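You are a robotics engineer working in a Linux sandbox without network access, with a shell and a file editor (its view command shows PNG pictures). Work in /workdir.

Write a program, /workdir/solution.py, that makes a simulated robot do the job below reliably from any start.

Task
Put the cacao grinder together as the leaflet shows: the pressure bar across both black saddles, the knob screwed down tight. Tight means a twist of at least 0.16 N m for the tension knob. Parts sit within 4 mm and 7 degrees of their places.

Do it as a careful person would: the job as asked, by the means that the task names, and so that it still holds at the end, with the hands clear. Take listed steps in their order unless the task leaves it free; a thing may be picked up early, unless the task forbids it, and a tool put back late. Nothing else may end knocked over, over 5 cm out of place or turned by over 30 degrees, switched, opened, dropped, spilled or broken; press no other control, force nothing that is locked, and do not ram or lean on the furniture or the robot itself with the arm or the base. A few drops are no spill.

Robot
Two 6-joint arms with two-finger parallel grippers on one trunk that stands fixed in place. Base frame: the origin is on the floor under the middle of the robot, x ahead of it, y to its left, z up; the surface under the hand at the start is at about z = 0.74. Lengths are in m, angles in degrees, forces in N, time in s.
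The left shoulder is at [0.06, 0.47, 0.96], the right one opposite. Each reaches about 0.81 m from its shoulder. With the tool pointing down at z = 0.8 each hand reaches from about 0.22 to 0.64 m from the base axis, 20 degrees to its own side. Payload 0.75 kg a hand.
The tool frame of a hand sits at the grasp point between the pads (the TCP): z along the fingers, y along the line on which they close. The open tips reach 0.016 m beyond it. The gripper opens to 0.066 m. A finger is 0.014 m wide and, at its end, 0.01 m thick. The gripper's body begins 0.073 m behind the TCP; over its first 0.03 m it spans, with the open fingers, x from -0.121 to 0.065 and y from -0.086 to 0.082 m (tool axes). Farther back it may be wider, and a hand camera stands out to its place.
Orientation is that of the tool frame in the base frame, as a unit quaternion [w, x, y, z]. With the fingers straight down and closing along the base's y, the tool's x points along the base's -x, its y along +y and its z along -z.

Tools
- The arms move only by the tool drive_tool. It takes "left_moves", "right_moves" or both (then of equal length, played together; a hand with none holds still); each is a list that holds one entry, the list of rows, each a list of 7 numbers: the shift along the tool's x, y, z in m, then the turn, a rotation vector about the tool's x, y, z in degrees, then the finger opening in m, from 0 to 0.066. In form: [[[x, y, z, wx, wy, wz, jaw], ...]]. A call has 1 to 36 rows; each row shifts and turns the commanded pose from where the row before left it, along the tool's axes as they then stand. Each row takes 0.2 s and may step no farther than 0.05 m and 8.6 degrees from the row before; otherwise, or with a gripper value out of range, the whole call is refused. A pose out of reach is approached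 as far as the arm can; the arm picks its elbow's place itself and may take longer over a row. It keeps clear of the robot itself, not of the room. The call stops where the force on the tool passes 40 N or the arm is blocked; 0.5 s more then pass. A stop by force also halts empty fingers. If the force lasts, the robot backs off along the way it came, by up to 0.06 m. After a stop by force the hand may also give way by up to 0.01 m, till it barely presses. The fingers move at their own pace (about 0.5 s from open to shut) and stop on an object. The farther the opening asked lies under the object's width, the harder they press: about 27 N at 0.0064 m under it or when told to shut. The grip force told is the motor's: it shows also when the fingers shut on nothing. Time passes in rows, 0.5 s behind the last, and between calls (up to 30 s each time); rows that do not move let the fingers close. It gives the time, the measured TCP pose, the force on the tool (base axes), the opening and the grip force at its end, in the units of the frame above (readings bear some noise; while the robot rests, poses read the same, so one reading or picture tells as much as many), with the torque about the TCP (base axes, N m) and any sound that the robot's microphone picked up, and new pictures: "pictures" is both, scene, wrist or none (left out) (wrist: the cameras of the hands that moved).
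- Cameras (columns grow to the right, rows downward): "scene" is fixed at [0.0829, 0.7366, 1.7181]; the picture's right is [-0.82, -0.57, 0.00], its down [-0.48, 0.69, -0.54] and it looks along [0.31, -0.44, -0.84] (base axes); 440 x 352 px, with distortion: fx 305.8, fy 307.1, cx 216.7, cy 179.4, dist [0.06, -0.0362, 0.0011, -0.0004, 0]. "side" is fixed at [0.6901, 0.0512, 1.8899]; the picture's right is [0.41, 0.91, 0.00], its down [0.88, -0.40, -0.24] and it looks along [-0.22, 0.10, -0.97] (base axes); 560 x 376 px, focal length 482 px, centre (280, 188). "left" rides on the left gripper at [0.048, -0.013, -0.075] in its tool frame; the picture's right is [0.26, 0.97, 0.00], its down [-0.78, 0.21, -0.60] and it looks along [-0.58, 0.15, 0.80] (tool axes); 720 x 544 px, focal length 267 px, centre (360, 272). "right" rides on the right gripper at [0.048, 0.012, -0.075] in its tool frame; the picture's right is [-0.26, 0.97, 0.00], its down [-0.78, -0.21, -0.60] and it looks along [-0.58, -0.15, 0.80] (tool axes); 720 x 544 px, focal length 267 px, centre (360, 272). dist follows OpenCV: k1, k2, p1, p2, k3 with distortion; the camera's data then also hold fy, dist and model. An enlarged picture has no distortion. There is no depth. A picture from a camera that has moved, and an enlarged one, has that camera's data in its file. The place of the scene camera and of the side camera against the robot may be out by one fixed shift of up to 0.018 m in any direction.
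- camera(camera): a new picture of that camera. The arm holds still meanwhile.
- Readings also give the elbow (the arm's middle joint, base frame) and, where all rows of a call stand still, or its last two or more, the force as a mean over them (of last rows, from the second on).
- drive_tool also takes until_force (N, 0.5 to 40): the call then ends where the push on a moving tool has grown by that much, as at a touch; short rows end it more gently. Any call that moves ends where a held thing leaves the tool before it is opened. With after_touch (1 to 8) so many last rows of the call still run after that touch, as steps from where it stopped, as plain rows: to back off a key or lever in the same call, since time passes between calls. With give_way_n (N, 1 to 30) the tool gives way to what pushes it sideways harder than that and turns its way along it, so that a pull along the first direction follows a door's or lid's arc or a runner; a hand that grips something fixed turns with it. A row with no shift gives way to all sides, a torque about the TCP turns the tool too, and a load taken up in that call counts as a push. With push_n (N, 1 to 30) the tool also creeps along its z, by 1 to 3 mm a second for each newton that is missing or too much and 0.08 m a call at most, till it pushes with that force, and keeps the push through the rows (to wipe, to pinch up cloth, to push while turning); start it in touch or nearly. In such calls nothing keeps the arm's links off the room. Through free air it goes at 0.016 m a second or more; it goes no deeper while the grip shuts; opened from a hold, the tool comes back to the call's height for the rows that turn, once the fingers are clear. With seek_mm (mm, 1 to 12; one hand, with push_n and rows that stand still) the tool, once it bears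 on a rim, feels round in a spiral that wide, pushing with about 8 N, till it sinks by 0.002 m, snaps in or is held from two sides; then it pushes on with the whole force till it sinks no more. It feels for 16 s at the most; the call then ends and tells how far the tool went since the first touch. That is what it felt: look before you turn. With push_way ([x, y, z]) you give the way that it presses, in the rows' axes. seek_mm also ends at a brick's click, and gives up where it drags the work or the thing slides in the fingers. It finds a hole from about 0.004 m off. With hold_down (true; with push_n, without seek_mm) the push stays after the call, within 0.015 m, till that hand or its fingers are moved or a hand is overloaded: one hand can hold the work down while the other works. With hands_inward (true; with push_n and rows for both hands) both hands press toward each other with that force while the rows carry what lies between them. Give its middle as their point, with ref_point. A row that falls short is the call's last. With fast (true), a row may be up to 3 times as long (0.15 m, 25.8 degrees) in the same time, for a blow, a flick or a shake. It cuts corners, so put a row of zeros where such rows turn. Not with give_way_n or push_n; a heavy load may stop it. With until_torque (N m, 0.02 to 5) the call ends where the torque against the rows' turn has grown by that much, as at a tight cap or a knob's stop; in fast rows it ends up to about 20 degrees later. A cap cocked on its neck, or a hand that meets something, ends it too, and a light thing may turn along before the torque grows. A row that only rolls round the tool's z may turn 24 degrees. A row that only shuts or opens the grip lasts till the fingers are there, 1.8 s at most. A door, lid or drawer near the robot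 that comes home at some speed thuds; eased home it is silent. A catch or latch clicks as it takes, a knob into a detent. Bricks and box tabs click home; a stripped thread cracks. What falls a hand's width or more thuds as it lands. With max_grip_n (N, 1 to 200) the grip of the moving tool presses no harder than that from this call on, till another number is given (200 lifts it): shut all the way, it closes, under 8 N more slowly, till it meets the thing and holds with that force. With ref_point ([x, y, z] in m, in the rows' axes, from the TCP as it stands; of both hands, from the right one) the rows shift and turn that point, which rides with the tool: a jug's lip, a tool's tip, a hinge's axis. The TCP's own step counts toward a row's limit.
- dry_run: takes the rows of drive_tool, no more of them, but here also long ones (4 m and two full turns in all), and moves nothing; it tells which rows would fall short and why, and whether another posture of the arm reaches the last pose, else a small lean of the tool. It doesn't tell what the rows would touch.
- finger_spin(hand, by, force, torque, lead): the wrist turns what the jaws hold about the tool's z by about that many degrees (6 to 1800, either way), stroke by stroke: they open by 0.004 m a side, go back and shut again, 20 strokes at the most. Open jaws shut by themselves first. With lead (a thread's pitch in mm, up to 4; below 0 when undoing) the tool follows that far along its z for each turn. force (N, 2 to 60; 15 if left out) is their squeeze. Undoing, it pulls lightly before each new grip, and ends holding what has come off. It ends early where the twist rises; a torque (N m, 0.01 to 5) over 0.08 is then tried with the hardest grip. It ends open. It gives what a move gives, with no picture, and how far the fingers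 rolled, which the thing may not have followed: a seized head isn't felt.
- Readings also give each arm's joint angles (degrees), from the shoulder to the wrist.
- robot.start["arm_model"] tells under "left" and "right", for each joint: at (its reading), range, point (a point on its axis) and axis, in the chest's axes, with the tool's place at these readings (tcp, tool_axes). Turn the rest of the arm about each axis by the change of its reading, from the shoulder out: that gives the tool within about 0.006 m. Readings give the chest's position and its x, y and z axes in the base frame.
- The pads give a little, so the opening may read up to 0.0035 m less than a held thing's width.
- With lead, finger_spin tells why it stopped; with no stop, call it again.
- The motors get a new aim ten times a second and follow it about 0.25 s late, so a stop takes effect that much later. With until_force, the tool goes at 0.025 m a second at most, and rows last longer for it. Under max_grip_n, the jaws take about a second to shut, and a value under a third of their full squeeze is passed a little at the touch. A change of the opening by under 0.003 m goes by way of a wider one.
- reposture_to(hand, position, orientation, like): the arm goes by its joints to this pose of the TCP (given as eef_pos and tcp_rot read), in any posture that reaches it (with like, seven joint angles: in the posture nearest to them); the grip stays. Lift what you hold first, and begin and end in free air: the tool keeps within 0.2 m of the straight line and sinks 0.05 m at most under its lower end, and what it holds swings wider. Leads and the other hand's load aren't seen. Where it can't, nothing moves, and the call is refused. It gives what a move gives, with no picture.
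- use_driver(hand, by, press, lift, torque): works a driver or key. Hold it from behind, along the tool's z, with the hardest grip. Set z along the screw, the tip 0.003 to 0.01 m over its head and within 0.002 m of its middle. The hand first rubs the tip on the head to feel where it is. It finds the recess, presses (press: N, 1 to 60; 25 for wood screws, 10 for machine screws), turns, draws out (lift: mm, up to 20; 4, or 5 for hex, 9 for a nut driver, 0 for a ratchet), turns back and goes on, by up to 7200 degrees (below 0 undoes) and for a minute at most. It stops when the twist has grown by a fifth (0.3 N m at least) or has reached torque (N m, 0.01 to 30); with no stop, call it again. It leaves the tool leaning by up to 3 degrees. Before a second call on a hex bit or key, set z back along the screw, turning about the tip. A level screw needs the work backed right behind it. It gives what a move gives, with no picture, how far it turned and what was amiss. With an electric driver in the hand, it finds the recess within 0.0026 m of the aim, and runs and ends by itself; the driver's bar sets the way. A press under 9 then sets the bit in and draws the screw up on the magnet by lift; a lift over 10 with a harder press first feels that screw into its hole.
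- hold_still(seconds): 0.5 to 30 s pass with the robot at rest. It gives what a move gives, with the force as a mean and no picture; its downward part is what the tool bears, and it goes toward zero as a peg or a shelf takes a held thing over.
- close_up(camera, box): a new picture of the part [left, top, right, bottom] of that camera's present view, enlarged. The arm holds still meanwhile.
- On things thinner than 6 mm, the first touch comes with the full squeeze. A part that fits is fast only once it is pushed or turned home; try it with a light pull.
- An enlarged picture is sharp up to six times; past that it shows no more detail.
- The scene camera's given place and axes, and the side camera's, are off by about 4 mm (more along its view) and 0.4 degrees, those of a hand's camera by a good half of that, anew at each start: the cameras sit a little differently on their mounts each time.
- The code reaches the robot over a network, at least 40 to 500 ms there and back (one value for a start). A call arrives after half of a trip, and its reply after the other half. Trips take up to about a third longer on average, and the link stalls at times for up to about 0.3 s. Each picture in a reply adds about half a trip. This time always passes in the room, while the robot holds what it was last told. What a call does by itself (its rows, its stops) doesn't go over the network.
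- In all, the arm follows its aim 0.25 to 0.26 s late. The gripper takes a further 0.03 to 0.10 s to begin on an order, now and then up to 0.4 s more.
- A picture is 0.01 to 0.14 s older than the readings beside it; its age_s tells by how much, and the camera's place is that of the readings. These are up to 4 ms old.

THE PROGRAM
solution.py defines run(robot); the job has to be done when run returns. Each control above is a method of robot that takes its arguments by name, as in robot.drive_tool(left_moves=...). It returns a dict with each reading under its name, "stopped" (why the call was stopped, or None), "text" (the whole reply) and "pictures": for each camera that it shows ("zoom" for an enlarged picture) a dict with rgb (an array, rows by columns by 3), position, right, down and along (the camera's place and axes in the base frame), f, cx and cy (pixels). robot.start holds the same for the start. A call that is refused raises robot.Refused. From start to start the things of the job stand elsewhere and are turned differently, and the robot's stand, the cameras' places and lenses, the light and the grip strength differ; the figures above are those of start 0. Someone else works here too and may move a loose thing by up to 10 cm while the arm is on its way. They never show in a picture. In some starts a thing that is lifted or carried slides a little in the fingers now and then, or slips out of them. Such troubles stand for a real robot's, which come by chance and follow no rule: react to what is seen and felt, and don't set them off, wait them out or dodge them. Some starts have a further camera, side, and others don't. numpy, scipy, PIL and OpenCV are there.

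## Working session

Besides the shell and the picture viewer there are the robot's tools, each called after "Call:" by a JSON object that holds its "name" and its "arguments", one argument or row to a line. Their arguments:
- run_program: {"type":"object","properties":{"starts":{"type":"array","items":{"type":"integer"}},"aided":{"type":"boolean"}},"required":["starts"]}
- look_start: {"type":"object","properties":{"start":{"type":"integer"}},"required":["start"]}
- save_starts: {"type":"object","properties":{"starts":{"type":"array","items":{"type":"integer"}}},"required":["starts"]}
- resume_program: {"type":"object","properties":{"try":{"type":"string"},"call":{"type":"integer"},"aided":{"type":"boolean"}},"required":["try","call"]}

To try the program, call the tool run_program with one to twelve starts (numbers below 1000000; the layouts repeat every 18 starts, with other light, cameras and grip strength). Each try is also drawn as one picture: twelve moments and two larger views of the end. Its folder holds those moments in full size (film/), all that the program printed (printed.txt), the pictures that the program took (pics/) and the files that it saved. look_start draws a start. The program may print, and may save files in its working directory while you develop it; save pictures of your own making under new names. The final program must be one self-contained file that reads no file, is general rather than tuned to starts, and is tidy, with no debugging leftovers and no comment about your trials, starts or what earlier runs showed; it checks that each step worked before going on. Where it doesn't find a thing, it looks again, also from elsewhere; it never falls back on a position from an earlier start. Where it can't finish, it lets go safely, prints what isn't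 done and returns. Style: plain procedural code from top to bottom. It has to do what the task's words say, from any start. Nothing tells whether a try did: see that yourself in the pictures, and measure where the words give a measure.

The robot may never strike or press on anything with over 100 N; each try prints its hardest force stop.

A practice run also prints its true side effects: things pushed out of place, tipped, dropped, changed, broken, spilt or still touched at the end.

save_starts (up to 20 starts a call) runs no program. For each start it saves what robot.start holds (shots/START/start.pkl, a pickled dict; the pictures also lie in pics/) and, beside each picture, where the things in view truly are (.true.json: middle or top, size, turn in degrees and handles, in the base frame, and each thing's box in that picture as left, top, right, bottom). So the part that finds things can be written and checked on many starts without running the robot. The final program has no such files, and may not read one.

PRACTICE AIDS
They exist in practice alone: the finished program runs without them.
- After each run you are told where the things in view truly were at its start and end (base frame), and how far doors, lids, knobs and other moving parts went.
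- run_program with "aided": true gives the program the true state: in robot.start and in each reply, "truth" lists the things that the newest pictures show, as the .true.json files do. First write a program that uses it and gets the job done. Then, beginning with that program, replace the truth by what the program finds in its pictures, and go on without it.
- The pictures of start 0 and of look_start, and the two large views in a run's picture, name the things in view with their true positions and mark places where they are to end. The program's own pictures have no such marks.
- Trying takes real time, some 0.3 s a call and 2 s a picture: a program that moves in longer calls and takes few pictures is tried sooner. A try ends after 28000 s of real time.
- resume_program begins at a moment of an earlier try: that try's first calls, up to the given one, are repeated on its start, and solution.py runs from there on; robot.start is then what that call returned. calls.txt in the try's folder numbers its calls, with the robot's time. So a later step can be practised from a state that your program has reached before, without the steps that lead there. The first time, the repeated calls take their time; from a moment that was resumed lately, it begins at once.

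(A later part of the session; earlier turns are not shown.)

```bash
cd /workdir; cat src/p8_act.py
```

```text
# ---------------------------------------------------------------- moving about

HOVER = 0.05
ROUND = ("drum", "ring", "seat", "spring", "knob")


def heights_to_joints(arm, T, heights):
    path = [joints_for(arm, shift(z=height) @ T) for height in heights]
    return [q for q in path if q is not None]


def climb(arm, T):
    """Poses in steps straight up from T, drawn in toward the shoulder where that is out of reach."""
    inward = unit((SHOULDER * [1, arm["side"], 1] - T[:3, 3]) * [1, 1, 0])
    poses = [T]
    while poses[-1][2, 3] < 1.15:
        options = np.array([frame(p=0.02 * UP + pull * inward) @ poses[-1] for pull in np.arange(0, 0.04, 0.002)])
        good = within_limits(rough_joints(arm, options))
        if not good.any():
            break
        poses.append(options[good.argmax()])
    return poses


def carried_points(arm):
    points = hand_points(round(max(arm["jaw"], arm["opening"]) / MM))
    if arm["held"]:
        points = np.vstack([points, np.float32(carry(arm["hold"], part_points(arm["held"]["name"])))])
    return points


def line_clearance(arm, room, a, b):
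    """The clearance of the hand, its load and the forearm while the joints go straight from a to b."""
    q = np.linspace(a, b, int(np.abs(a - b) @ [1, 1, 1, 0.4, 0.4, 0.2]) + 2)
    poses = np.array([shift(z=-0.01) @ tool_pose(arm, angles, np.zeros(6)) for angles in q])
    if not within_limits(q[1:-1]).all():
        return 0
    return min(clearance_at(room, poses, carried_points(arm)).min(), forearm_clearance(room, arm, poses, q).min())


def ready_joints(arm):
    return solve(arm["side"], frame(DOWN, (0.3, 0.47 * arm["side"], 1.1)))


def route(arm, room, T):
    """Joint angles that lead up from where the hand is, across above everything, and down to T; None if there are none."""
    ends = [climb(arm, tool_pose(arm)), climb(arm, T)]
    joints = [[joints_for(arm, pose) for pose in poses] for poses in ends]
    if any(q is None for q in joints[0] + joints[1]):
        return None
    free = [clearance_at(room, shift(z=-0.01) @ np.array(poses), carried_points(arm)) for poses in ends]
    for needed, detour in itertools.product((20, 12, 5), (False, True)):
        for height in np.arange(0.78, 1.17, 0.03):
            i, j = (next((k for k, pose in enumerate(poses) if pose[2, 3] >= height and room_at[k] >= needed), len(poses) - 1)
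                    for poses, room_at in zip(ends, free))
            corners = [joints[0][i], joints[1][j]]
            if detour:
                corners.insert(1, np.r_[np.mean(corners, 0)[0], ready_joints(arm)[1:5], np.mean(corners, 0)[5]])
            if all(line_clearance(arm, room, a, b) >= needed for a, b in zip(corners, corners[1:])):
                return joints[0][1:i + 1] + corners[1:] + joints[1][:j + 1][::-1]
    return None


def travel(arm, things, T):
    """Takes the hand to T and lets it come to rest. Tells whether it got there."""
    now = tool_pose(arm)
    if gap(shift(z=T[2, 3] - now[2, 3]) @ now, T) < (3 * MM, 3) and gap(now, T)[1] < 3:
        path = heights_to_joints(arm, T, np.linspace(now[2, 3] - T[2, 3], 0, 4)[1:])
    else:
        path = route(arm, make_room(things, [arm["held"]]), T)
    if not path or not follow(arm, path, 0.6 if arm["load"] > 0.3 else 1.0, rest=1):
        return False
    order(arm, arm["aim"])
    return True


def park(arms, things, but=None):
    """Takes the arms out of each other's way."""
    for arm in arms:
        if arm is not but and np.abs(arm["q"] - ready_joints(arm)).max() > 8:
            travel(arm, things, tool_pose(arm, ready_joints(arm)))


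def move_vertically(arm, T, pace=0.4, rest=0, free=True):
    """Takes the hand to T, which lies above or below it."""
    drop = tool_pose(arm)[2, 3] - T[2, 3]
    heights = np.linspace(drop, 0, int(abs(drop) / 0.015) + 3)
    path = heights_to_joints(arm, T, heights)
    if arm["load"] == MASSES["drum"]:
        places = (T @ arm["hold"])[:3, 3] + np.outer(heights, UP)
        path = (heavy_path(arm, upright(tool_pose(arm) @ arm["hold"], 0), places, arm["hold"]) or [path])[0]
    return follow(arm, path[1:], pace, rest, free)


def set_jaw(arm, opening):
    arm["jaw"] = float(np.clip(opening, 0, OPEN))
    send(arm, [], rest=2)


# ---------------------------------------------------------------- looking closely

def enlarged(arm, box):
    """A view of this part of the hand camera's picture, taken again while the arm still creeps."""
    for _ in range(3):
        before = tool_pose(arm)
        picture = arm["robot"].close_up(camera=arm["hand"], box=[round(float(side)) for side in box])["pictures"]["zoom"]
        take_readings(arm, arm["robot"].hold_still(seconds=0.5))
        if gap(tool_pose(arm), before)[0] < 0.7 * MM:
            break
    return hand_view(arm, picture)


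def take_picture(arm, points=None):
    """A view from where the hand rests, enlarged around the points if there are any."""
    size = np.array(arm["lens"]["rgb"].shape[1::-1])
    box = np.r_[0, 0, size]
    if points is not None:
        pixels = project({**arm["lens"], "pose": tool_pose(arm) @ camera_mount(arm)}, points).clip(0, size)
        half = size / 2 * np.clip(((np.ptp(pixels, axis=0) + 40) / size).max(), 1 / 6, 1)
        centre = np.clip((pixels.min(0) + pixels.max(0)) / 2, half, size - half)
        box = np.r_[centre - half, centre + half]
    return enlarged(arm, box)


def corners_of(thing):
    return carry(thing["pose"], thing["shape"]["corners"])


def refit(thing, views, things, prior, reach):
    """The best pose near the thing's supposed one, and the share of its edges found there."""
    motion, share = best_fit(views, placed([thing]), prior, reach, placed(all_but(things, thing)))
    return motion @ thing["pose"], share


def check_lying(thing, views, things):
    """Corrects the pose of a loose thing. Gives the pose in which this camera sees it, or None."""
    board = named(things, "board")[0]
    share, seen = fit_lying(thing["shape"], thing["pose"], views, board, placed(all_but(things, thing)), 5 * MM)
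    if share < enough(thing):
        return None
    put_at(thing, seen, board)
    centre = carry(seen, thing["shape"]["middle"])
    sight, off = centre - views[0]["pose"][:3, 3], centre[2] - middle(thing)[2]
    along_sight = sight / sight[2] * (np.clip(off, -1.5 * MM, 0) - off)
    return frame(p=along_sight + off * UP) @ thing["pose"]


def check_hold(arm, views, things):
    """Corrects how the part sits between the pads, where it may have slid or swung. Tells whether it is seen there."""
    thing, tool = arm["held"], views[0]["tool"]
    needed = 0.4 if thing["name"] == "runner" else enough(thing)
    prior, best = spread((2, 0.4, 2), (1.5, 1.5 if thing["name"] == "knob" else 5, 1.5), tool[:3, :3]), (None, 0.0)
    for swung, reach in ((0, 2.5), (0, 6), (12, 4), (-12, 4), (24, 4), (-24, 4), (36, 4), (-36, 4)):
        thing["pose"] = tool @ nudge(np.radians([0, 0, 0, 0, swung, 0]), PAD) @ arm["hold"]
        pose, share = refit(thing, views, things, prior, reach * MM)
        best = (pose, share) if share > best[1] + (0.08 if swung else 0.04) else best
        if best[1] > enough(thing) + 0.2:
            break
    if best[1] > needed:
        arm["hold"] = inv(tool) @ best[0]
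    thing["pose"] = tool @ arm["hold"]
    return best[1] > needed


def riders_of(carrier, things):
    """The carrier and the parts that are seated on it."""
    kinds = {"base": STEPS, "cradle": ("runner", "saddle", "scraper")}.get(carrier["name"], ())
    return [carrier] + [thing for thing in named(things, *kinds) if thing.get("seated")]


def check_carrier(carrier, views, things):
    """Corrects the pose of the base or the cradle, with all that sits on it. Tells whether it is seen."""
    firm = [carrier] + named(riders_of(carrier, things)[1:], "drum")
    scene, blockers, starts = placed(firm), placed(all_but(things, *firm)), [np.eye(4)]
    prior = spread((2, 2, 0.6), (0.15, 0.15, 1)) if carrier["name"] == "base" else spread((2, 2, 0.6), (0.5, 0.5, 3))
    for yaw in (0,) if carrier["name"] == "base" else (0, 4, -4):
        turned = carrier["pose"] @ turn(z=yaw) @ inv(carrier["pose"])
        starts += [slide @ turned for _, slide in slide_search(views[0], [(shape, turned @ T) for shape, T in scene], 8 * MM, blockers)]
    motion, share, _ = max((fit(views, scene, prior, 3 * MM, blockers, start) for start in starts), key=lambda found: found[1])
    if share > 0.4:
        for thing in riders_of(carrier, things):
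            thing["pose"] = motion @ thing["pose"]
    return share > 0.4


def look_at(arms, things, point, radius, earlier=()):
    """A wide and an enlarged view of the surroundings of the point, from another side than the earlier views."""
    turns = np.array([frame(rot(z=heading) @ rot(y=-tilt) @ DOWN @ rot(z=spin)) for heading in range(-90, 91, 30)
                      for tilt in (0, 15, 30, 45) for spin in range(0, 360, 60)])
    sights, room, options = turns[:, :3, :3] @ unit(np.array([-0.22, 0, 1])), make_room(things), []
    around = point + 0.5 * radius * np.array([X, -X, Y, -Y, 0 * X])
    for arm, distance in itertools.product(arms, (0.17, 0.24, 0.31)):
        tools = turns.copy()
        tools[:, :3, 3] = point - distance * sights - turns[:, :3, :3] @ arm["eye"][:3, 3]
        q = rough_joints(arm, tools)
        costs = strain(q) + 4 * (1 + sights[:, 2]) + np.abs(np.nan_to_num(q) - arm["q"]).max(1) / 150
        costs += 15 * abs(distance - 0.12 - 1.5 * radius)
        for view in earlier:
            costs += 12 * np.maximum(sights @ unit(point - view["pose"][:3, 3]) - 0.85, 0)
        for i in np.argsort(costs)[:np.isfinite(costs).sum()][:40]:
            if clearance_at(room, tools[i:i + 1], hand_points(66))[0] >= 20:
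                view = {**arm["lens"], "pose": tools[i] @ arm["eye"], "blockers": []}
                taller = [thing for thing in all_but(things) if not covered(point, [thing])]
                options.append((costs[i] - 6 * shows(view, around, taller).mean(), arm, tools[i]))
    for _, arm, tool in sorted(options, key=lambda option: option[0])[:4]:
        park(arms, things, but=arm)
        arm["jaw"] = arm["jaw"] if arm["held"] else OPEN
        if travel(arm, things, tool):
            return [take_picture(arm), take_picture(arm, point + radius * np.vstack([np.eye(3), -np.eye(2, 3)]))]
    return []


# ---------------------------------------------------------------- picking and placing

def locate(arm, thing, things):
    """The pose in which the hand's camera sees the loose thing, or None. A runner may have rolled on a little."""
    seen = check_lying(thing, [take_picture(arm, corners_of(thing))], things)
    if seen is None and thing["name"] == "runner":
        way, board = np.cross(thing["pose"][:3, 2], UP), named(things, "board")[0]
        views = [take_picture(arm, np.vstack([corners_of(thing) + 0.06 * way, corners_of(thing) - 0.06 * way]))]
        share, T = max((fit_lying(thing["shape"], frame(p=rolled * way) @ thing["pose"], views, board,
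                                  placed(all_but(things, thing)), 4 * MM) for rolled in np.arange(-0.06, 0.061, 0.008)),
                       key=lambda found: found[0])
        if share > enough(thing) + 0.08:
            put_at(thing, T, board)
            seen = check_lying(thing, [take_picture(arm, corners_of(thing))], things)
    return seen


def holds(arm):
    """Whether the fingers still stand as far apart as when they took the part."""
    return arm["opening"] > 0.55 * arm["width"]


def let_go(arm):
    arm["held"] = None
    set_jaw(arm, arm["width"] + SPARE)
    if arm["load"] > 0.3:
        arm["habit"] = arm["unladen habit"]
    arm["load"] = 0.0


def reach_down(arm, tool):
    """Lowers the open hand to this pose, from above again if it doesn't get there closely. Tells whether it is down."""
    for _ in range(3):
        move_vertically(arm, shift(z=0.016) @ tool)
        if offset(arm, tool, PAD)[2] < -0.026 and push(arm) > 12:
            return False
        settle(arm, shift(z=0.016) @ tool, PAD, 1.5 * MM, 4 * MM, 2)
        move_vertically(arm, shift(z=1.5 * MM) @ tool, 0.15, free=False)
        aside, bears = settle(arm, tool, PAD, 1.0 * MM, 0.8 * MM), push(arm) > 16
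        if bears:
            sync(arm, arm["q"])
        if aside < (3 if bears else 2) * MM and offset(arm, tool, PAD)[2] > -(4.5 if bears else 2) * MM:
            break
    return offset(arm, tool, PAD)[2] > -6 * MM


def grasp(arm):
    """Shuts the fingers gently, so that they don't flick the part away, and then firmly."""
    arm["jaw"] = 0.0
    send(arm, [], rest=3, max_grip_n=6)
    send(arm, [], rest=2, max_grip_n=200)


def pick_up(plan, things):
    """Takes the thing as planned. Gives what went wrong, or None."""
    arm, thing = plan["arm"], plan["thing"]
    thing["pose"], arm["width"] = plan["from"], plan["width"]
    room = make_room(things, [thing])
    lift = lift_to_clear(room, thing["name"], thing["pose"])
    hover = climb(arm, thing["pose"] @ plan["grip"])[:int(max(HOVER, lift + 0.02) / 0.02 + 1.5)][-1]
    roomy = clearance_at(make_room(things), [hover], hand_points(66))[0] >= 5
    arm["jaw"] = OPEN if roomy else min(OPEN, plan["width"] + SPARE)
    if not travel(arm, things, hover):
        return "no way"
    seen = locate(arm, thing, things)
    if seen is None:
        return "not there"
    if thing["name"] in ROUND + ("runner",) and thing["name"] != "knob":
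        seen = seen @ turn(z=rotvec(inv(seen) @ plan["from"])[2])
    tool, planned = seen @ plan["grip"], plan["from"] @ plan["grip"]
    arm["jaw"] = min(OPEN, plan["width"] + SPARE)
    distance, angle = gap(tool @ frame(p=PAD), planned @ frame(p=PAD))
    tight = clearance_at(room, [thing["pose"] @ plan["grip"]], hand_points(round(arm["jaw"] / MM)))[0] < 3
    if (angle > 6 or distance > (4 * MM if tight or thing["name"] == "drum" else 0.07)) and not plan.get("insist"):
        return "lies otherwise"
    if not within_limits(rough_joints(arm, tool)):
        return "lies otherwise"
    if distance > 4 * MM:
        hover = frame(p=(tool - planned)[:3, 3]) @ hover
        move_vertically(arm, hover)
    down = reach_down(arm, shift(z=-0.4 * MM) @ tool)
    grip = inv(seen) @ tool_pose(arm)
    if down:
        grasp(arm)
    if not holds(arm) or arm["opening"] > plan["width"] + 3 * MM:
        thing["failed grips"] = thing.get("failed grips", []) + [tool]
        let_go(arm)
        move_vertically(arm, hover, rest=3)
        return "missed"
    thing["failed grips"] = []
    square_on = frame(swing(grip[:3, 1], plan["grip"][:3, 1]) @ grip[:3, :3])
    square_on[:3, 3] = carry(grip, PAD) - square_on[:3, :3] @ PAD
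    square_on = square_on @ shift(y=(plan["grip"][:3, 3] - square_on[:3, 3]) @ square_on[:3, 1])
    arm["hold"], arm["held"], arm["load"] = inv(square_on), thing, MASSES.get(thing["name"], 0.02)
    arm["taken from"], arm["unladen habit"] = thing["pose"], arm["habit"]
    if thing["name"] != "drum":
        move_vertically(arm, shift(z=hover[2, 3] - tool[2, 3]) @ tool, 0.25)
< truncated lines 312-360 >
... = lower(arm, target, point)
    if height > lift - 0.012 and astray(arm, target, point) > 1.5 * MM:
        move_vertically(arm, above(arm, target, height + 5 * MM), 0.15)
        settle(arm, above(arm, target, height + 3 * MM), point, 0.7 * MM, 2 * MM, yaw=2)
        height = lower(arm, target, point)
    while height > 3 * MM and holds(arm):
        feel_in(arm)
        if not 3 * MM < height_above(arm, target, point) < height - 4 * MM or astray(arm, target, point) > 10 * MM:
            break
        height = lower(arm, target, point)


def follow_carrier(plan, views, things):
    """Moves the plan's target along with the thing that it rides on, as the views show that. Tells whether they do."""
    carrier = seats(plan["thing"]["name"], things)[1]
    on_carrier = inv(carrier["pose"]) @ plan["to"]
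    seen = check_carrier(carrier, views, things)
    plan["to"] = carrier["pose"] @ on_carrier
    return seen


def is_home(plan, things, point):
    """Whether the held part has gone down into its seat, and not beside it. The cradle may have turned to take it in."""
    arm, carrier = plan["arm"], seats(plan["thing"]["name"], things)[1]
    if height_above(arm, plan["to"], point) > 4 * MM:
        return False
    if astray(arm, plan["to"], point) > 3.5 * MM and carrier["name"] == "cradle":
        follow_carrier(plan, [take_picture(arm)], things)
    return astray(arm, plan["to"], point) < 6 * MM


def lowest_point(arm, target):
    """The middle of the held part's underside at the target, in the tool's frame."""
    shape = arm["held"]["shape"]
    return carry(arm["hold"] @ inv(target), np.r_[carry(target, shape["middle"])[:2], carry(target, shape["corners"])[:, 2].min()])


def bring_over(plan, things):
    """Carries the held part to just above its target and checks both. Gives what went wrong, or None."""
    arm, thing = plan["arm"], plan["thing"]
    room, arm["outward"] = make_room(things, [thing]), np.zeros(3)
    plan["lift"] = lift_to_clear(room, thing["name"], plan["to"])
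    if thing["name"] == "knob" and plan["final"]:
        plan["to"] = plan["to"] @ turn(z=sweep(arm, room, plan["to"], plan["to"] @ inv(arm["hold"]))[0])
    if thing["name"] == "drum":
        start = tool_pose(arm) @ arm["hold"]
        found = heavy_path(arm, start, drum_places(room, start, plan["to"]), arm["hold"])
        there = found and follow(arm, found[0], 0.6, rest=3)
    else:
        there = travel(arm, things, shift(z=plan["lift"] + 0.012) @ plan["to"] @ inv(arm["hold"]))
    thing["pose"] = tool_pose(arm) @ arm["hold"]
    if not holds(arm):
        return "slipped"
    if not there:
        return "not carried"
    views = [take_picture(arm, np.vstack([corners_of(thing), corners_of(thing) - 0.03 * UP]))]
    if not check_hold(arm, views, things) and plan["final"] and thing["name"] != "drum":
        return "askew in the hand"
    if not plan["final"] or thing["name"] == "drum":
        return None
    if not follow_carrier(plan, views + [take_picture(arm)], things):
        return "seat not there"
    carrier = seats(thing["name"], things)[1]
    if carrier["name"] == "cradle":
        arm["outward"] = unit((plan["to"] - carrier["pose"])[:3, 3] * [1, 1, 0])
    tool, points = plan["to"] @ inv(arm["hold"]), hand_points(round(arm["opening"] / MM))
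    if joints_for(arm, tool) is None or clearance_at(make_room(things, [thing]), [shift(z=3 * MM) @ tool], points)[0] < 0:
        return "askew in the hand"
    return None


def put_down(plan, things):
    """Carries the held part to its target and lowers it there. Gives what went wrong, or None.

    A runner would swing between the pads if it were pushed, so it is lifted and aimed a little differently instead."""
    arm, thing = plan["arm"], plan["thing"]
    wary = plan["final"] and thing["name"] == "runner"
    for inward, lag in ((0.7, 3.2), (1.5, 3.5), (0, 4), (0.7, 5), (2.2, 6), (-0.7, 7)) if wary else [(0, np.inf)] * 4:
        trouble = bring_over(plan, things)
        if trouble:
            return trouble
        target = frame(p=-inward * MM * arm["outward"]) @ plan["to"]
        point = lowest_point(arm, target)
        for height in (6 * MM, MM):
            move_vertically(arm, above(arm, target, plan["lift"] + height), 0.15)
        if plan["final"]:
            settle(arm, above(arm, target, plan["lift"] + MM), point, 0.7 * MM, 3 * MM, yaw=8 if thing["name"] in ROUND else 1)
        if wary or not plan["final"]:
            home = lower(arm, target, point, lag * MM) < 12 * MM
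        elif thing["name"] == "knob":
            home = lower(arm, target, point) < 6 * MM and start_thread(arm, target, things)
        else:
            work_in(arm, target, point, plan["lift"])
            home, target = is_home(plan, things, point), plan["to"]
        thing["pose"] = tool_pose(arm) @ arm["hold"]
        if not holds(arm):
            return "slipped"
        if home:
            thing["pose"] = above(arm, target, -plan["drop"]) @ arm["hold"]
            return None
    return "stuck"


def withdraw(arm, height):
    """Lets go, and lifts the hand away."""
    let_go(arm)
    move_vertically(arm, climb(arm, tool_pose(arm))[:int(height / 0.02 + 1.9)][-1])
    set_jaw(arm, OPEN)


def lay_down(arm, arms, things):
    """Puts the held part on a free place of the board, or failing that where it came from."""
    thing = arm["held"]
    room, target = make_room(things, [thing]), arm["taken from"]
    if thing["name"] != "drum":
        places, lay = free_places(arms, room, named(things, "board")[0], thing["name"])
        grip = {"pose": inv(arm["hold"])[None], "width": np.array([arm["width"]])}
        costs, twins = hold_costs([arm], room, thing["name"], grip, places, 0.03)
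        if np.isfinite(costs).any():
            best = (costs[:, 0, 0] + lay).argmin()
            target = places[best] @ symmetries(thing["name"])[twins[best, 0, 0]]
    if put_down({"arm": arm, "thing": thing, "to": target, "final": False, "drop": 0}, things) and holds(arm):
        held = tool_pose(arm) @ arm["hold"]
        beneath = shift(z=TABLE - carry(held, thing["shape"]["corners"])[:, 2].min()) @ held
        arm["outward"] = np.zeros(3)
        lower(arm, beneath, lowest_point(arm, beneath))
        thing["pose"] = tool_pose(arm) @ arm["hold"]
    withdraw(arm, HOVER)


def square_cradle(plan, arms, things):
    """Swings the cradle, which has play on the shaft, square to the base by the scraper that was just set in."""
    arm, scraper = plan["arm"], plan["thing"]
    base, cradle = named(things, "base")[0], named(things, "cradle")[0]
    park(arms, things, but=arm)
    for _ in range(3):
        there = travel(arm, things, shift(z=HOVER) @ scraper["pose"] @ plan["grip"])
        seen = there and check_carrier(cradle, [take_picture(arm), take_picture(arm, corners_of(cradle))], things)
        yaw = (rotvec(base["pose"] @ inv(cradle["pose"]))[2] + 90) % 180 - 90
        if not seen or abs(yaw) < 1.5:
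            return
        tool, arm["jaw"] = scraper["pose"] @ plan["grip"], plan["width"] + SPARE
        if reach_down(arm, tool):
            grasp(arm)
            motion = nudge(np.radians([0, 0, 0, 0, 0, yaw + 0.5 * np.sign(yaw)]), cradle["pose"][:3, 3])
            settle(arm, motion @ tool, PAD, 0.7 * MM, 2 * MM, yaw=1.5)
            for rider in riders_of(cradle, things):
                rider["pose"] = motion @ rider["pose"]
        withdraw(arm, HOVER)


def drag(arms, things, thing):
    """Draws a part out of an awkward place with the fingertips. Tells whether it is seen in a new one."""
    arm, tool, way = plan_drag(arms, things, thing) or (None, None, None)
    if arm is None:
        return False
    touch, arm["jaw"], arm["width"] = inv(thing["pose"]) @ tool, OPEN, 0.0
    park(arms, things, but=arm)
    seen = locate(arm, thing, things) if travel(arm, things, climb(arm, tool)[:4][-1]) else None
    if seen is None or not within_limits(rough_joints(arm, seen @ touch)):
        return False
    tool, before, arm["jaw"] = seen @ touch, middle(thing), 0.0
    if reach_down(arm, shift(z=2 * MM) @ tool):
        press = {"push_n": 4, "push_way": (tool[:3, :3].T @ -UP).tolist()}
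        path = [joints_for(arm, step @ tool) for step in way]
        follow(arm, [q for q in path[:1] * 6 + path if q is not None], 0.12, 2, False, **press)
        sync(arm, arm["q"])
        thing["pose"] = frame(p=-offset(arm, tool, PAD)[:3] * [1, 1, 0]) @ thing["pose"]
    move_vertically(arm, climb(arm, tool_pose(arm))[:4][-1])
    set_jaw(arm, OPEN)
    thing["failed grips"] = []
    return locate(arm, thing, things) is not None and norm(middle(thing) - before) > 0.015


def pull_base(arms, things, tool, way):
    """Takes the shaft low down and draws the base along the board."""
    arm, base = arms[0], named(things, "base")[0]
    park(arms, things, but=arm)
    arm["jaw"], arm["width"], grip = OPEN, 0.0176, inv(base["pose"]) @ tool
    if not travel(arm, things, shift(z=0.04) @ tool) or not check_carrier(base, [take_picture(arm)], things):
        return
    arm["jaw"], tool = 0.034, base["pose"] @ grip
    move_vertically(arm, tool)
    settle(arm, tool, PAD, 1.5 * MM, 2 * MM, 3)
    set_jaw(arm, 0)
    for _ in range(6):
        done = (tool_pose(arm) - tool)[:3, 3] @ way / (way @ way)
        path = [joints_for(arm, frame(p=share * way + 5 * MM * UP) @ tool) for share in np.arange(done + 0.1, 1.2, 0.1)]
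        if done > 0.9 or not holds(arm) or any(q is None for q in path):
            break
        follow(arm, path, 0.1, free=False)
    base["pose"] = frame(p=(tool_pose(arm) - tool)[:3, 3] * [1, 1, 0]) @ base["pose"]
    sync(arm, arm["q"])
    set_jaw(arm, OPEN)
    move_vertically(arm, shift(z=0.04) @ tool_pose(arm))


# ---------------------------------------------------------------- the knob

PITCH, THREAD_START, THREAD_END = 1.25 * MM, 208 * MM, 201 * MM
TIGHT = 0.3  # N m above the wrist's friction: about twice the least that counts as tight


def screwed(shaft, angle):
    """The motion that follows the shaft's thread by this angle; below 0 it screws down."""
    return shaft @ shift(z=PITCH * angle / 360) @ turn(z=angle) @ inv(shaft)


def sweep(arm, room, shaft, tool):
    """The first and the last angle of the longest stroke that the hand can make round the shaft from this pose.

    A slanting hand is swung round by the whole arm, which keeps to its path only with a well bent elbow."""
    angles = np.arange(360, -361, -6)
    poses = np.array([shaft @ turn(z=angle) @ inv(shaft) @ tool for angle in angles])
    q = rough_joints(arm, poses)
    good = np.maximum(strain(q), strain(rough_joints(arm, shift(z=0.022) @ poses))) < 2
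    good &= (q[:, 2] > 38) | (tool[2, 2] < -0.995)
    good[good] = good.any() and clearance_at(room, poses[good], hand_points(66)) >= 3
    joined = good[:-1] & good[1:] & (np.abs(np.diff(q, axis=0)).max(1) < 15)
    ends = np.flatnonzero(np.diff(np.r_[0, joined, 0])).reshape(-1, 2)
    return angles[ends[np.diff(ends).argmax()]] if len(ends) else (0, 0)


def stroke(arm, shaft, tool, start, end, **options):
    """Takes the hand along the thread from one angle to another. Tells whether it got through."""
    angles = np.linspace(start, end, int((start - end) / 7.5) + 2)[1:]
    path = [joints_for(arm, screwed(shaft, angle) @ tool) for angle in angles]
    return follow(arm, [q for q in path if q is not None], free=False, **options)


def twist(arm):
    return arm["reply"][arm["hand"] + "_torque"][2]


def start_thread(arm, target, things):
    """Presses the held knob on the shaft's tip and turns it. Tells by a light pull whether the thread has taken it."""
    shaft, tool = named(things, "base")[0]["pose"], above(arm, target, -7 * MM)
    move_vertically(arm, tool, 0.1, free=False)
    first, last = sweep(arm, make_room(things, [arm["held"]]), shaft, tool)
    stroke(arm, shaft, tool, 0, np.clip(last - first + 12, -300, -12), until_torque=0.3)
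    pressed = tool_pose(arm)
    for pull in np.arange(5, 18, 4) * MM:
        move_vertically(arm, shift(z=pull) @ pressed, 0.15, free=False)
        risen = (tool_pose(arm) - pressed)[2, 3]
        if risen > 7 * MM or pull - risen > 8 * MM:
            break
    if risen < 7 * MM:
        sync(arm, arm["q"])
    return risen < 7 * MM


def turn_knob(arm, shaft, tool, span, idle_twists):
    """Grips the knob and turns it by up to span degrees, in short steps once it resists. Tells whether it is tight."""
    set_jaw(arm, 0)
    if not holds(arm) or stroke(arm, shaft, tool, 0, -span, until_torque=0.12):
        idle_twists.append(twist(arm))
        return False
    reached, twists = (rotvec(tool_pose(arm) @ inv(tool))[2] - 10) % 360 - 350, [0.0]
    for angle in np.arange(reached, max(reached - 60, -span), -2):
        stroke(arm, shaft, tool, angle, angle - 2)
        twists.append(twist(arm))
        if min(twists[-2:]) > np.clip(np.median(idle_twists), 0.05, 0.3) + TIGHT:
            return True
    return False


def screw_down(arms, arm, knob, things):
    """Screws the started knob down stroke by stroke. Gives what went wrong, or None."""
    base, room = named(things, "base")[0], make_room(things, [knob])
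    grips = [shift(z=0.019) @ turn(y=tilt) @ frame(DOWN) @ shift(z=-0.008) for tilt in (0, 10, -10, 20, -20, 30, -30, 40, -40)]
    tight, height, idle_twists = False, THREAD_START, [twist(arm)]
    for _ in range(40):
        yaw = rotvec(upright(inv(base["pose"]) @ tool_pose(arm) @ arm["hold"], 0))[2]
        knob["pose"] = base["pose"] @ shift(z=max(height - 0.5 * MM, THREAD_END)) @ turn(z=yaw)
        withdraw(arm, 0.02)
        options = [(*sweep(each, room, base["pose"], knob["pose"] @ grip), each, grip) for each in arms for grip in grips]
        first, last, arm, grip = max(options, key=lambda option: min(option[0] - option[1], 130))
        tool, arm["width"], arm["jaw"] = knob["pose"] @ turn(z=first) @ grip, GRIPS["knob"][0][2] * MM, OPEN
        park(arms, things, but=arm)
        if not travel(arm, things, shift(z=0.022) @ tool):
            return "no way"
        pose, share = refit(knob, [take_picture(arm, corners_of(knob))], things, spread(2, (1.5, 1.5, 20)), 3 * MM)
        pose = pose if share > enough(knob) else knob["pose"]
        tool = shift(z=(pose - knob["pose"])[2, 3]) @ tool
        knob["pose"], height, arm["hold"] = pose, (inv(base["pose"]) @ pose)[2, 3], inv(tool) @ pose
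        if tight:
            return None if height < THREAD_END + 2.5 * MM else "jammed"
        move_vertically(arm, tool, 0.15, free=False)
        settle(arm, tool, np.array([0, 0, 0.008]), 1.0 * MM, 2 * MM, 3, 3)
        pressed = shift(z=-5 * MM * (height > THREAD_START - 0.7 * MM)) @ tool
        tight = turn_knob(arm, base["pose"], pressed, min(first - last, 330), idle_twists)
        if not holds(arm):
            break
    trouble = "not tight" if holds(arm) else "not there"
    withdraw(arm, HOVER)
    return trouble
```

```bash
cd /workdir; sed -n 308,362p src/p8_act.py; cat dev/brief.sh; cat dev/h3.py
```

```text
    arm["hold"], arm["held"], arm["load"] = inv(square_on), thing, MASSES.get(thing["name"], 0.02)
    arm["taken from"], arm["unladen habit"] = thing["pose"], arm["habit"]
    if thing["name"] != "drum":
        move_vertically(arm, shift(z=hover[2, 3] - tool[2, 3]) @ tool, 0.25)
    return None if holds(arm) else "slipped"


def above(arm, target, height):
    """The tool's pose that holds the part this high above the target.

    A round part keeps its present turn. A saddle keeps out from the cradle's hub till its legs are past it."""
    if arm["held"]["name"] in ROUND:
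        target = target @ turn(z=rotvec(inv(target) @ tool_pose(arm) @ arm["hold"])[2])
    out = np.interp(height, (0.02, 0.028), (0.6 * MM, 3 * MM)) if arm["held"]["name"] == "saddle" else 0
    return frame(p=height * UP + out * arm["outward"]) @ target @ inv(arm["hold"])


def height_above(arm, target, point):
    return -offset(arm, above(arm, target, 0), point)[2]


def lower(arm, target, point, lag=np.inf):
    """Lowers the held part toward the target in short steps, till it is there or catches. Gives the height left.

    High above the target it counts as caught as soon as it lags this far behind."""
    heights, habit, halts = [np.inf, height_above(arm, target, point)], arm["habit"], 0
    while True:
        aim = max(heights[-1] - 9 * MM, 0)
        through = move_vertically(arm, above(arm, target, aim), 0.12)
        heights.append(height_above(arm, target, point))
        there = heights[-1] < (3 if aim == 0 else 1.2) * MM
        halts = halts + 1 if heights[-2] - heights[-1] < 2 * MM or heights[-3] - heights[-1] < 9 * MM else 0
        caught = halts > (0 if push(arm) > 8.5 else 2) or aim > 0.018 and heights[-1] - aim > lag
        if not through or there or caught:
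            arm["habit"] = habit
            return heights[-1]


def feel_in(arm):
    """Lets the held part feel for its hole with a light push, and pushes it home."""
    down = read_pose(arm, arm["reply"])[:3, :3].T @ -UP
    take_readings(arm, arm["robot"].drive_tool(**{arm["hand"] + "_moves": [[[0.0] * 6 + [arm["jaw"]]] * 2]},
                                               push_n=8, seek_mm=4, push_way=down.tolist()))
    sync(arm, arm["q"])


def astray(arm, target, point):
    return norm(offset(arm, above(arm, target, 0), point)[:2])


def work_in(arm, target, point, lift):
    """Lowers the held part onto its seat from this high. Where it catches, it is aimed anew or feels its way."""
    height = lower(arm, target, point)
    if height > lift - 0.012 and astray(arm, target, point) > 1.5 * MM:
        move_vertically(arm, above(arm, target, height + 5 * MM), 0.15)
#!/bin/bash
# usage: brief.sh RUN ; only the noteworthy lines
for d in $(ls -d /workdir/runs/$1*); do echo "== $d done=$(grep -c 'DONE.*seated' $d/log.txt) relays=$(grep -c 'PLAN.*relay' $d/log.txt) felt=$(grep -c felt $d/log.txt)"; grep -v "torque grew" $d/log.txt | grep -E -A0 "TROUBLE|DRAG|SQUARE|GAVE|EXCEPTION|Error|STOPPED|SOUND|END|SCREW|THREAD F|NOT HOME|LAY DOWN|BIG AGAIN|PULL|INSPECT|missing \['|DONE [a-z]+  +(\[|$)" | grep -v "^--" | cut -c1-${2:-150}; done
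from common import *
def warm_only(view):
    warmth = ((blurred(view, 0.8) @ TONES - view["arm"]["grey"]) / view["arm"]["vivid"])[..., 2:]
    share = np.clip(warmth / 1.5 - 1.2, 0, 1)
    return {**view, "rgb": share * view["rgb"] + (1 - share) * 90, "blurred": {}}
F=[f for f in sorted(glob.glob(f'/workdir/runs/0[34]*/cases/*_hold_{sys.argv[1]}.pkl')) if f.split('/')[3]>='037']; ims=[]
for f in F:
    run=f.split('/')[3]; views,things,more=case(f[len('/workdir/runs/'):]); x=things[more['index']]; v=views[0]; tool=v['tool']
    A=pickle.load(open(sorted(glob.glob(f'/workdir/runs/{run}/cp/*.pkl'))[0],'rb'))[0]; v['arm']=[a for a in A if a['hand']==v['hand']][0]
    prior=spread((2,0.4,2),(1.5,5,1.5),tool[:3,:3]); out=[]
    for w in (v,warm_only(v)):
        x['pose']=tool@more['hold']; pose,share=refit(x,[w],things,prior,2.5*MM); out.append((pose,share))
    x['pose']=tool@more['hold']; tip=np.zeros(3)
    d=norm(carry(out[0][0],tip)-carry(out[1][0],tip))*1000
    if d>1.0 or out[1][1]<0.62:
        print(f[14:-4].replace('/cases',''),round(out[0][1],2),round(out[1][1],2),'tip moved',[round(norm(carry(o[0],tip)-x['pose'][:3,3])*1000,1) for o in out],'differ',round(d,1))
        w['rgb']=np.uint8(w['rgb']); im=draw(w,[(x['shape'],out[1][0])],placed(all_but(things,x)),most=300,r=2); im=cv2.resize(im,(360,272),interpolation=cv2.INTER_AREA); cv2.putText(im,run[2:]+' '+os.path.basename(f)[:3],(4,16),0,.5,(255,255,0),1); ims.append(im)
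print(len(F)); ims=ims[-16:]; ims+=[ims[0]*0]*(-len(ims)%4)
cv2.imwrite('/tmp/a.png',np.vstack([np.hstack(ims[i:i+4]) for i in range(0,len(ims),4)])[...,::-1])
```

```bash
cd /workdir; cat src/p3_fit.py
```

```text
# ---------------------------------------------------------------- fitting shapes to pictures
# A view holds a picture and its camera's pose. A scene is a list of (shape, pose).

def make_view(picture, pose=None):
    if pose is None:
        pose = frame(np.stack([picture["right"], picture["down"], picture["along"]], 1), picture["position"])
        pose[:3, :3] = Rotation.from_matrix(pose[:3, :3]).as_matrix()
    return {"rgb": picture["rgb"], "pose": pose, "f": picture["f"], "blurred": {},
            "centre": np.array([picture["cx"], picture["cy"]]) - 0.5}


def project(view, points):
    local = carry(inv(view["pose"]), points)
    return local[..., :2] / np.maximum(local[..., 2:], 1e-3) * view["f"] + view["centre"]


def pixel_rays(view, pixels):
    flat = (np.asarray(pixels, float) - view["centre"]) / view["f"]
    return np.concatenate([flat, np.ones(flat.shape[:-1] + (1,))], -1) @ view["pose"][:3, :3].T


def in_picture(view, pixels, margin=3):
    height, width = view["rgb"].shape[:2]
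    return ((pixels >= margin) & (pixels < [width - margin, height - margin])).all(-1)


def blurred(view, sigma):
    """The logarithm of the picture, so that an edge counts the same in light and shade."""
    if sigma not in view["blurred"]:
        view["blurred"][sigma] = cv2.GaussianBlur(np.log(view["rgb"].astype(np.float32) + 14), (0, 0), sigma)
    return view["blurred"][sigma]


def sample(image, pixels):
    pixels = pixels.astype(np.float32)
    return cv2.remap(image, pixels[..., 0], pixels[..., 1], cv2.INTER_LINEAR, borderMode=cv2.BORDER_REPLICATE)


def in_the_way(scene, eye, points):
    """The placed shapes that come near enough to the lines of sight to hide some of the points."""
    if not len(scene) or not len(points):
        return []
    target = (points.min(0) + points.max(0)) / 2 - eye
    middles = np.array([T[:3, :3] @ shape["middle"] + T[:3, 3] for shape, T in scene]) - eye
    along = np.clip(middles @ target / (target @ target), 0, 1)
    room = norm(middles - along[:, None] * target, axis=1) - norm(np.ptp(points, axis=0)) / 2
    return [(shape, T) for (shape, T), free in zip(scene, room) if free < shape["reach"]]


def seen_edges(view, scene, blockers=(), most=400):
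    """The scene's edge samples that the view shows: points, tangents, outward ways, and which are outlines."""
    eye, rows = view["pose"][:3, 3], []
    for shape, T in scene:
        edges = shape["edges"]
        sight = unit(carry(inv(T), eye) - edges[:, :3])
        front1, front2 = (sight * edges[:, 6:9]).sum(1) > 0, (sight * edges[:, 9:12]).sum(1) > 0
        keep = (front1 != front2) | (front1 & front2 & (edges[:, 13] == 0))
        keep &= in_picture(view, project(view, carry(T, edges[:, :3])), 5)
        edges, sight, outline = edges[keep], sight[keep], (front1 != front2)[keep]
        n1, n2, bevel = edges[:, 6:9], edges[:, 9:12], edges[:, 12:13]
        across = np.cross(edges[:, 3:6], sight)
        weight = norm(across, axis=1) * edges[:, 14]
        across = unit(across) * np.sign((across * (n1 + n2)).sum(1))[:, None]
        outward = np.where(outline[:, None], across, unit(n1 + n2))
        points = edges[:, :3] + bevel * (outward - (n1 + n2) / (1 + (n1 * n2).sum(1))[:, None])
        rows.append(np.column_stack([carry(T, points), edges[:, 3:6] @ T[:3, :3].T, outward @ T[:3, :3].T, outline,
                                     weight / norm(carry(T, points) - eye, axis=1) * shape.get("weight", 1),
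                                     carry(T, edges[:, :3] + 0.3 * MM * unit(n1 + n2))]))
    rows = np.vstack(rows)
    for limit, things in ((3 * most, list(scene) + list(blockers)), (most, ())):
        if len(rows) > limit:
            total = np.cumsum(rows[:, 10])
            rows = rows[np.unique(np.searchsorted(total, (np.arange(limit) + 0.5) / limit * total[-1]))]
            rows[:, 10] = 1
        for shape, T in in_the_way(things, eye, rows[:, 11:]):
            rows = rows[first_hit(shape, T, eye, rows[:, 11:] - eye) > 1]
    return rows[:, :3], rows[:, 3:6], rows[:, 6:9], rows[:, 9] > 0


def image_normals(view, points, tangents):
    pixels = project(view, points)
    along = unit(project(view, points + 1e-4 * tangents) - pixels)
    return pixels, np.stack([-along[:, 1], along[:, 0]], 1)


def find_edges(view, pixels, normals, reach):
    """The three clearest edges within reach pixels of each point along its normal: offsets and strengths.

    An edge counts only if one of its sides is smooth, which rules out the speckles of stone."""
    stride = 1 if reach < 12 else 2 if reach < 30 else 4
    image = blurred(view, 0.8 * stride)
    steps = np.arange(-int(reach / stride) - 9, int(reach / stride) + 10) * stride
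    line = pixels[:, None] + steps[:, None] * normals[:, None]
    along = np.stack([normals[:, 1], -normals[:, 0]], 1)[:, None] * (1.5 + stride)
    strips = np.stack([sample(image, line + k * along) for k in (-1, 0, 1)])
    slopes = strips[:, :, 2:] - strips[:, :, :-2]
    mean = slopes.mean(0)
    strength = np.sqrt((mean ** 2).mean(2)) - 0.7 * np.sqrt(((slopes - mean) ** 2).mean((0, 3)))
    unrest = cv2.blur(np.sqrt((slopes ** 2).mean((0, 3))), (5, 1))
    left, mid, right = strength[:, 7:-9], strength[:, 8:-8], strength[:, 9:-7]
    peak = np.maximum(mid - 0.9 * np.minimum(unrest[:, 2:-14], unrest[:, 14:-2]), 0)
    peak *= (mid >= left) & (mid > right) & in_picture(view, line[:, 9:-9], 1)
    offsets = steps[9:-9] + stride * np.clip(0.5 * (left - right) / np.minimum(left - 2 * mid + right, -1e-9), -1, 1)
    best = np.argsort(-peak, 1)[:, :3]
    peak = np.take_along_axis(peak, best, 1)
    return np.take_along_axis(offsets, best, 1), peak ** 2 / (peak ** 2 + 0.055 ** 2)


def nudge(step, pivot):
    """The motion for a small step (shift, then rotation vector in radians) about the pivot."""
    R = rot(*np.degrees(step[3:]))
    return frame(R, pivot + step[:3] - R @ pivot)


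def spread(shifts, turns, axes=np.eye(3)):
    """The information matrix of a pose that is known to so many mm and degrees along the given axes."""
    info = np.zeros((6, 6))
    info[:3, :3] = axes @ np.diag(np.broadcast_to(np.array(shifts) * MM, 3) ** -2.0) @ axes.T
    info[3:, 3:] = axes @ np.diag(np.broadcast_to(np.radians(turns), 3) ** -2.0) @ axes.T
    return info


def edge_slopes(view, points, normals, pivot):
    """How each point moves along its image normal with a small step of the scene about the pivot."""
    R, eye = view["pose"][:3, :3], view["pose"][:3, 3]
    local = (points - eye) @ R
    pull = np.column_stack([normals, -(normals * local[:, :2]).sum(1) / local[:, 2]]) * (view["f"] / local[:, 2:]) @ R.T
    return np.hstack([pull, np.cross(points - pivot, pull)])


def fit(views, scene, prior, reach, blockers=(), start=None, pivot=None, most=400):
    """Moves the scene as one body until its edges lie on the pictures' edges.

    reach is how far off (m) an edge may be at first. Gives the motion, the share of edges found and the
    information matrix of the result about the pivot."""
    motion = np.eye(4) if start is None else start
    pivot = carry(scene[0][1], scene[0][0]["middle"]) if pivot is None else pivot
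    pixel = min(norm(pivot - view["pose"][:3, 3]) / view["f"] for view in views)
    reach, share, info = max(reach / pixel, 4.0), 0.0, prior
    while True:
        found = []
        for view in views:
            placed = [(shape, motion @ T) for shape, T in scene]
            points, tangents, _, _ = seen_edges(view, placed, list(blockers) + view.get("blockers", []), most)
            if len(points) >= 8:
                pixels, normals = image_normals(view, points, tangents)
                offsets, strengths = find_edges(view, pixels, normals, reach)
                targets = (pixels * normals).sum(1)[:, None] + offsets
                found.append((view, carry(inv(motion), points), normals, targets, strengths))
        if not found:
            return motion, 0.0, prior
        for width in np.maximum(reach * np.array([0.5, 0.4, 0.3, 0.22, 0.16]), 0.9):
            centre = carry(motion, pivot)
            info = prior.copy()
            pull = -prior @ np.r_[centre - pivot, np.radians(rotvec(motion))]
            support = []
            for view, points, normals, targets, strengths in found:
                points = carry(motion, points)
                miss = targets - (project(view, points) * normals).sum(1)[:, None]
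                weights = strengths * np.exp(-0.5 * (miss / width) ** 2)
                weights *= 0.12 / width ** 2 / (weights.sum(1, keepdims=True) + 0.3)
                slopes = edge_slopes(view, points, normals, centre)
                info += slopes.T @ (slopes * weights.sum(1, keepdims=True))
                pull += slopes.T @ (weights * miss).sum(1)
                support.append((strengths * np.exp(-0.5 * (miss / max(1.3, 0.25 * MM / pixel)) ** 2)).max(1))
            motion = nudge(np.linalg.solve(info, pull), centre) @ motion
            share = np.concatenate(support).mean()
        if reach <= 4:
            return motion, share, info
        reach = max(reach * 0.42, 4.0)


def edge_maps(view, scale):
    """For eight directions, how clearly the shrunken picture has an edge across that direction."""
    if ("maps", scale) not in view["blurred"]:
        small = cv2.resize(blurred(view, 0.8), None, fx=1 / scale, fy=1 / scale, interpolation=cv2.INTER_AREA)
        gx, gy = cv2.Sobel(small, -1, 1, 0) / 4, cv2.Sobel(small, -1, 0, 1) / 4
        xx, xy, yy = (cv2.GaussianBlur(product.mean(2), (0, 0), 0.8) for product in (gx * gx, gx * gy, gy * gy))
        total, angles = xx + yy, np.arange(8) * np.pi / 4
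        maps = [((xx - yy) * np.cos(a) + 2 * xy * np.sin(a)) / (total + 0.08 ** 2) for a in angles]
        maps = np.maximum(np.array(maps, np.float32), 0) ** 2
        view["blurred"]["maps", scale] = np.pad(maps, ((0, 0), (60, 62), (60, 62)), constant_values=0.1)
    return view["blurred"]["maps", scale]


def slide_search(view, scene, reach, blockers=(), count=1):
    """Slides the scene's edges over the picture by up to reach (m). Gives the best (score, motion) pairs."""
    points, tangents, _, _ = seen_edges(view, scene, list(blockers) + view.get("blockers", []), 250)
    if len(points) < 8:
        return []
    pixels, normals = image_normals(view, points, tangents)
    middle = points.mean(0)
    depth = carry(inv(view["pose"]), middle)[2]
    scale = int(np.clip(np.ptp(pixels, axis=0).max() / 70, 1, 6))
    span = int(min(reach / depth * view["f"] / scale + 1, 60))
    maps = edge_maps(view, scale)[:, 60 - span:, 60 - span:]
    cells = np.round((pixels + 0.5) / scale - 0.5).astype(int)
    ways = np.round(np.arctan2(normals[:, 1], normals[:, 0]) / (np.pi / 8)).astype(int) % 8
    score = np.zeros((2 * span + 1, 2 * span + 1), np.float32)
    for way, (x, y) in zip(ways.tolist(), cells.tolist()):
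        score += maps[way, y:y + 2 * span + 1, x:x + 2 * span + 1]
    score /= len(cells)
    ys, xs = np.nonzero(score >= cv2.dilate(score, np.ones((5, 5))))
    results = []
    for i in np.argsort(-score[ys, xs])[:count]:
        slide = np.array([xs[i] - span, ys[i] - span, 0]) * scale * depth / view["f"]
        results.append((score[ys[i], xs[i]], frame(p=view["pose"][:3, :3] @ slide)))
    return results


def best_fit(views, scene, prior, reach, blockers):
    """The better of two fits, from where the scene is and from where it slides best: the motion and the share."""
    starts = [np.eye(4)] + [slide for _, slide in slide_search(views[0], scene, 2 * reach, blockers)]
    return max((fit(views, scene, prior, reach, blockers, start)[:2] for start in starts), key=lambda found: found[1])
```

```bash
cd /workdir; cat dev/h1.py; cd dev; timeout 500 python h1.py 2>&1 | tail -50
```

```text
import re,glob,numpy as np,collections
N=collections.Counter(); 
for f in sorted(glob.glob('/workdir/runs/03[6-9]*/log.txt')+glob.glob('/workdir/runs/04*/log.txt')):
    sh=[]
    for l in open(f):
        m=re.search(r'PLAN (\w+) \w+ \S+ (\w+) tilt (\S+) (\S+) w (\d+)',l)
        if m: p=m.groups()
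        m=re.search(r'refit \w+ .* (\S+)$',l)
        if m: sh.append(float(m.group(1)))
        elif 'hold change' in l:
            m=re.search(r'\[(\d+) .*axes\) \[([^\]]*)\] \[([^\]]*)\] (\w+)',l); r=np.array(m.group(3).split(),float); N[p[0]]+=1
            if (abs(r[1])>6 or m.group(4)=='False') and p[0] not in ('runner',): print(f.split('/')[3],m.group(1),*p,m.group(2),'|',m.group(3),m.group(4),sh)
            sh=[]
        else: sh=[]
print(N)
038_start19 610 bar final -30 -30 22 -3.4  0.6 -2.  | -2.3 32.8  1.1 True [0.25, 0.28, 0.26, 0.24, 0.52, 0.21, 0.61]
038_start26 483 scraper relay -58 -58 57 0. 0. 0. |  0. -0.  0. False [0.25, 0.25, 0.32, 0.16, 0.1, 0.15, 0.05, 0.05]
038_start29 483 seat final 8 7 26 -1.7  0.  -5.2 |  -0.7 -16.1  -0.3 True [0.75]
038_start29 487 seat final 8 7 26 -2.1  0.1  0.8 | -0.2 -8.8 -0.1 True [0.84]
039_start34 751 seat final 8 7 26  0. -0.  0. |  0.  0. -0. False [0.22, 0.22, 0.16, 0.18, 0.24, 0.23, 0.24, 0.18]
039_start34 755 seat final 8 7 26  0. -0.  0. |  0.  0. -0. False [0.11, 0.12, 0.16, 0.09, 0.19, 0.13, 0.15, 0.13]
040_start32 571 scraper final -42 45 14 -0.4  0.7  0.7 |  0.4 11.   0.9 True [0.49, 0.48, 0.6, 0.43, 0.55, 0.39, 0.43, 0.33]
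040_start32 623 scraper final 7 7 42 -2.5 -0.1  2.  |  -0.1 -23.   -0.4 True [0.55, 0.55, 0.43, 0.62, 0.44, 0.69]
040_start37 647 scraper relay 25 11 42 -0.  0. -0. | 0. 0. 0. False [0.19, 0.19, 0.38, 0.12, 0.19, 0.29, 0.2, 0.3]
040_start46 870 knob final 0 0 37  0.  0. -0. | -0. -0. -0. False [0.34, 0.4, 0.35, 0.37, 0.18, 0.39, 0.17, 0.48]
040_start46 875 knob final 0 0 37  2.1 -0.1 -6.7 |   0.3 -11.9  -0.1 True [0.36, 0.36, 0.3, 0.59, 0.17, 0.5, 0.19, 0.4]
040_start46 904 knob final 0 0 37  0.8 -0.3 -3.7 |  -0.  -12.   -1.6 True [0.39, 0.38, 0.35, 0.5, 0.14, 0.47, 0.21, 0.47]
Counter({'runner': 113, 'scraper': 86, 'saddle': 67, 'seat': 56, 'cradle': 34, 'bar': 27, 'ring': 26, 'drum': 24, 'knob': 24, 'spring': 21})
```

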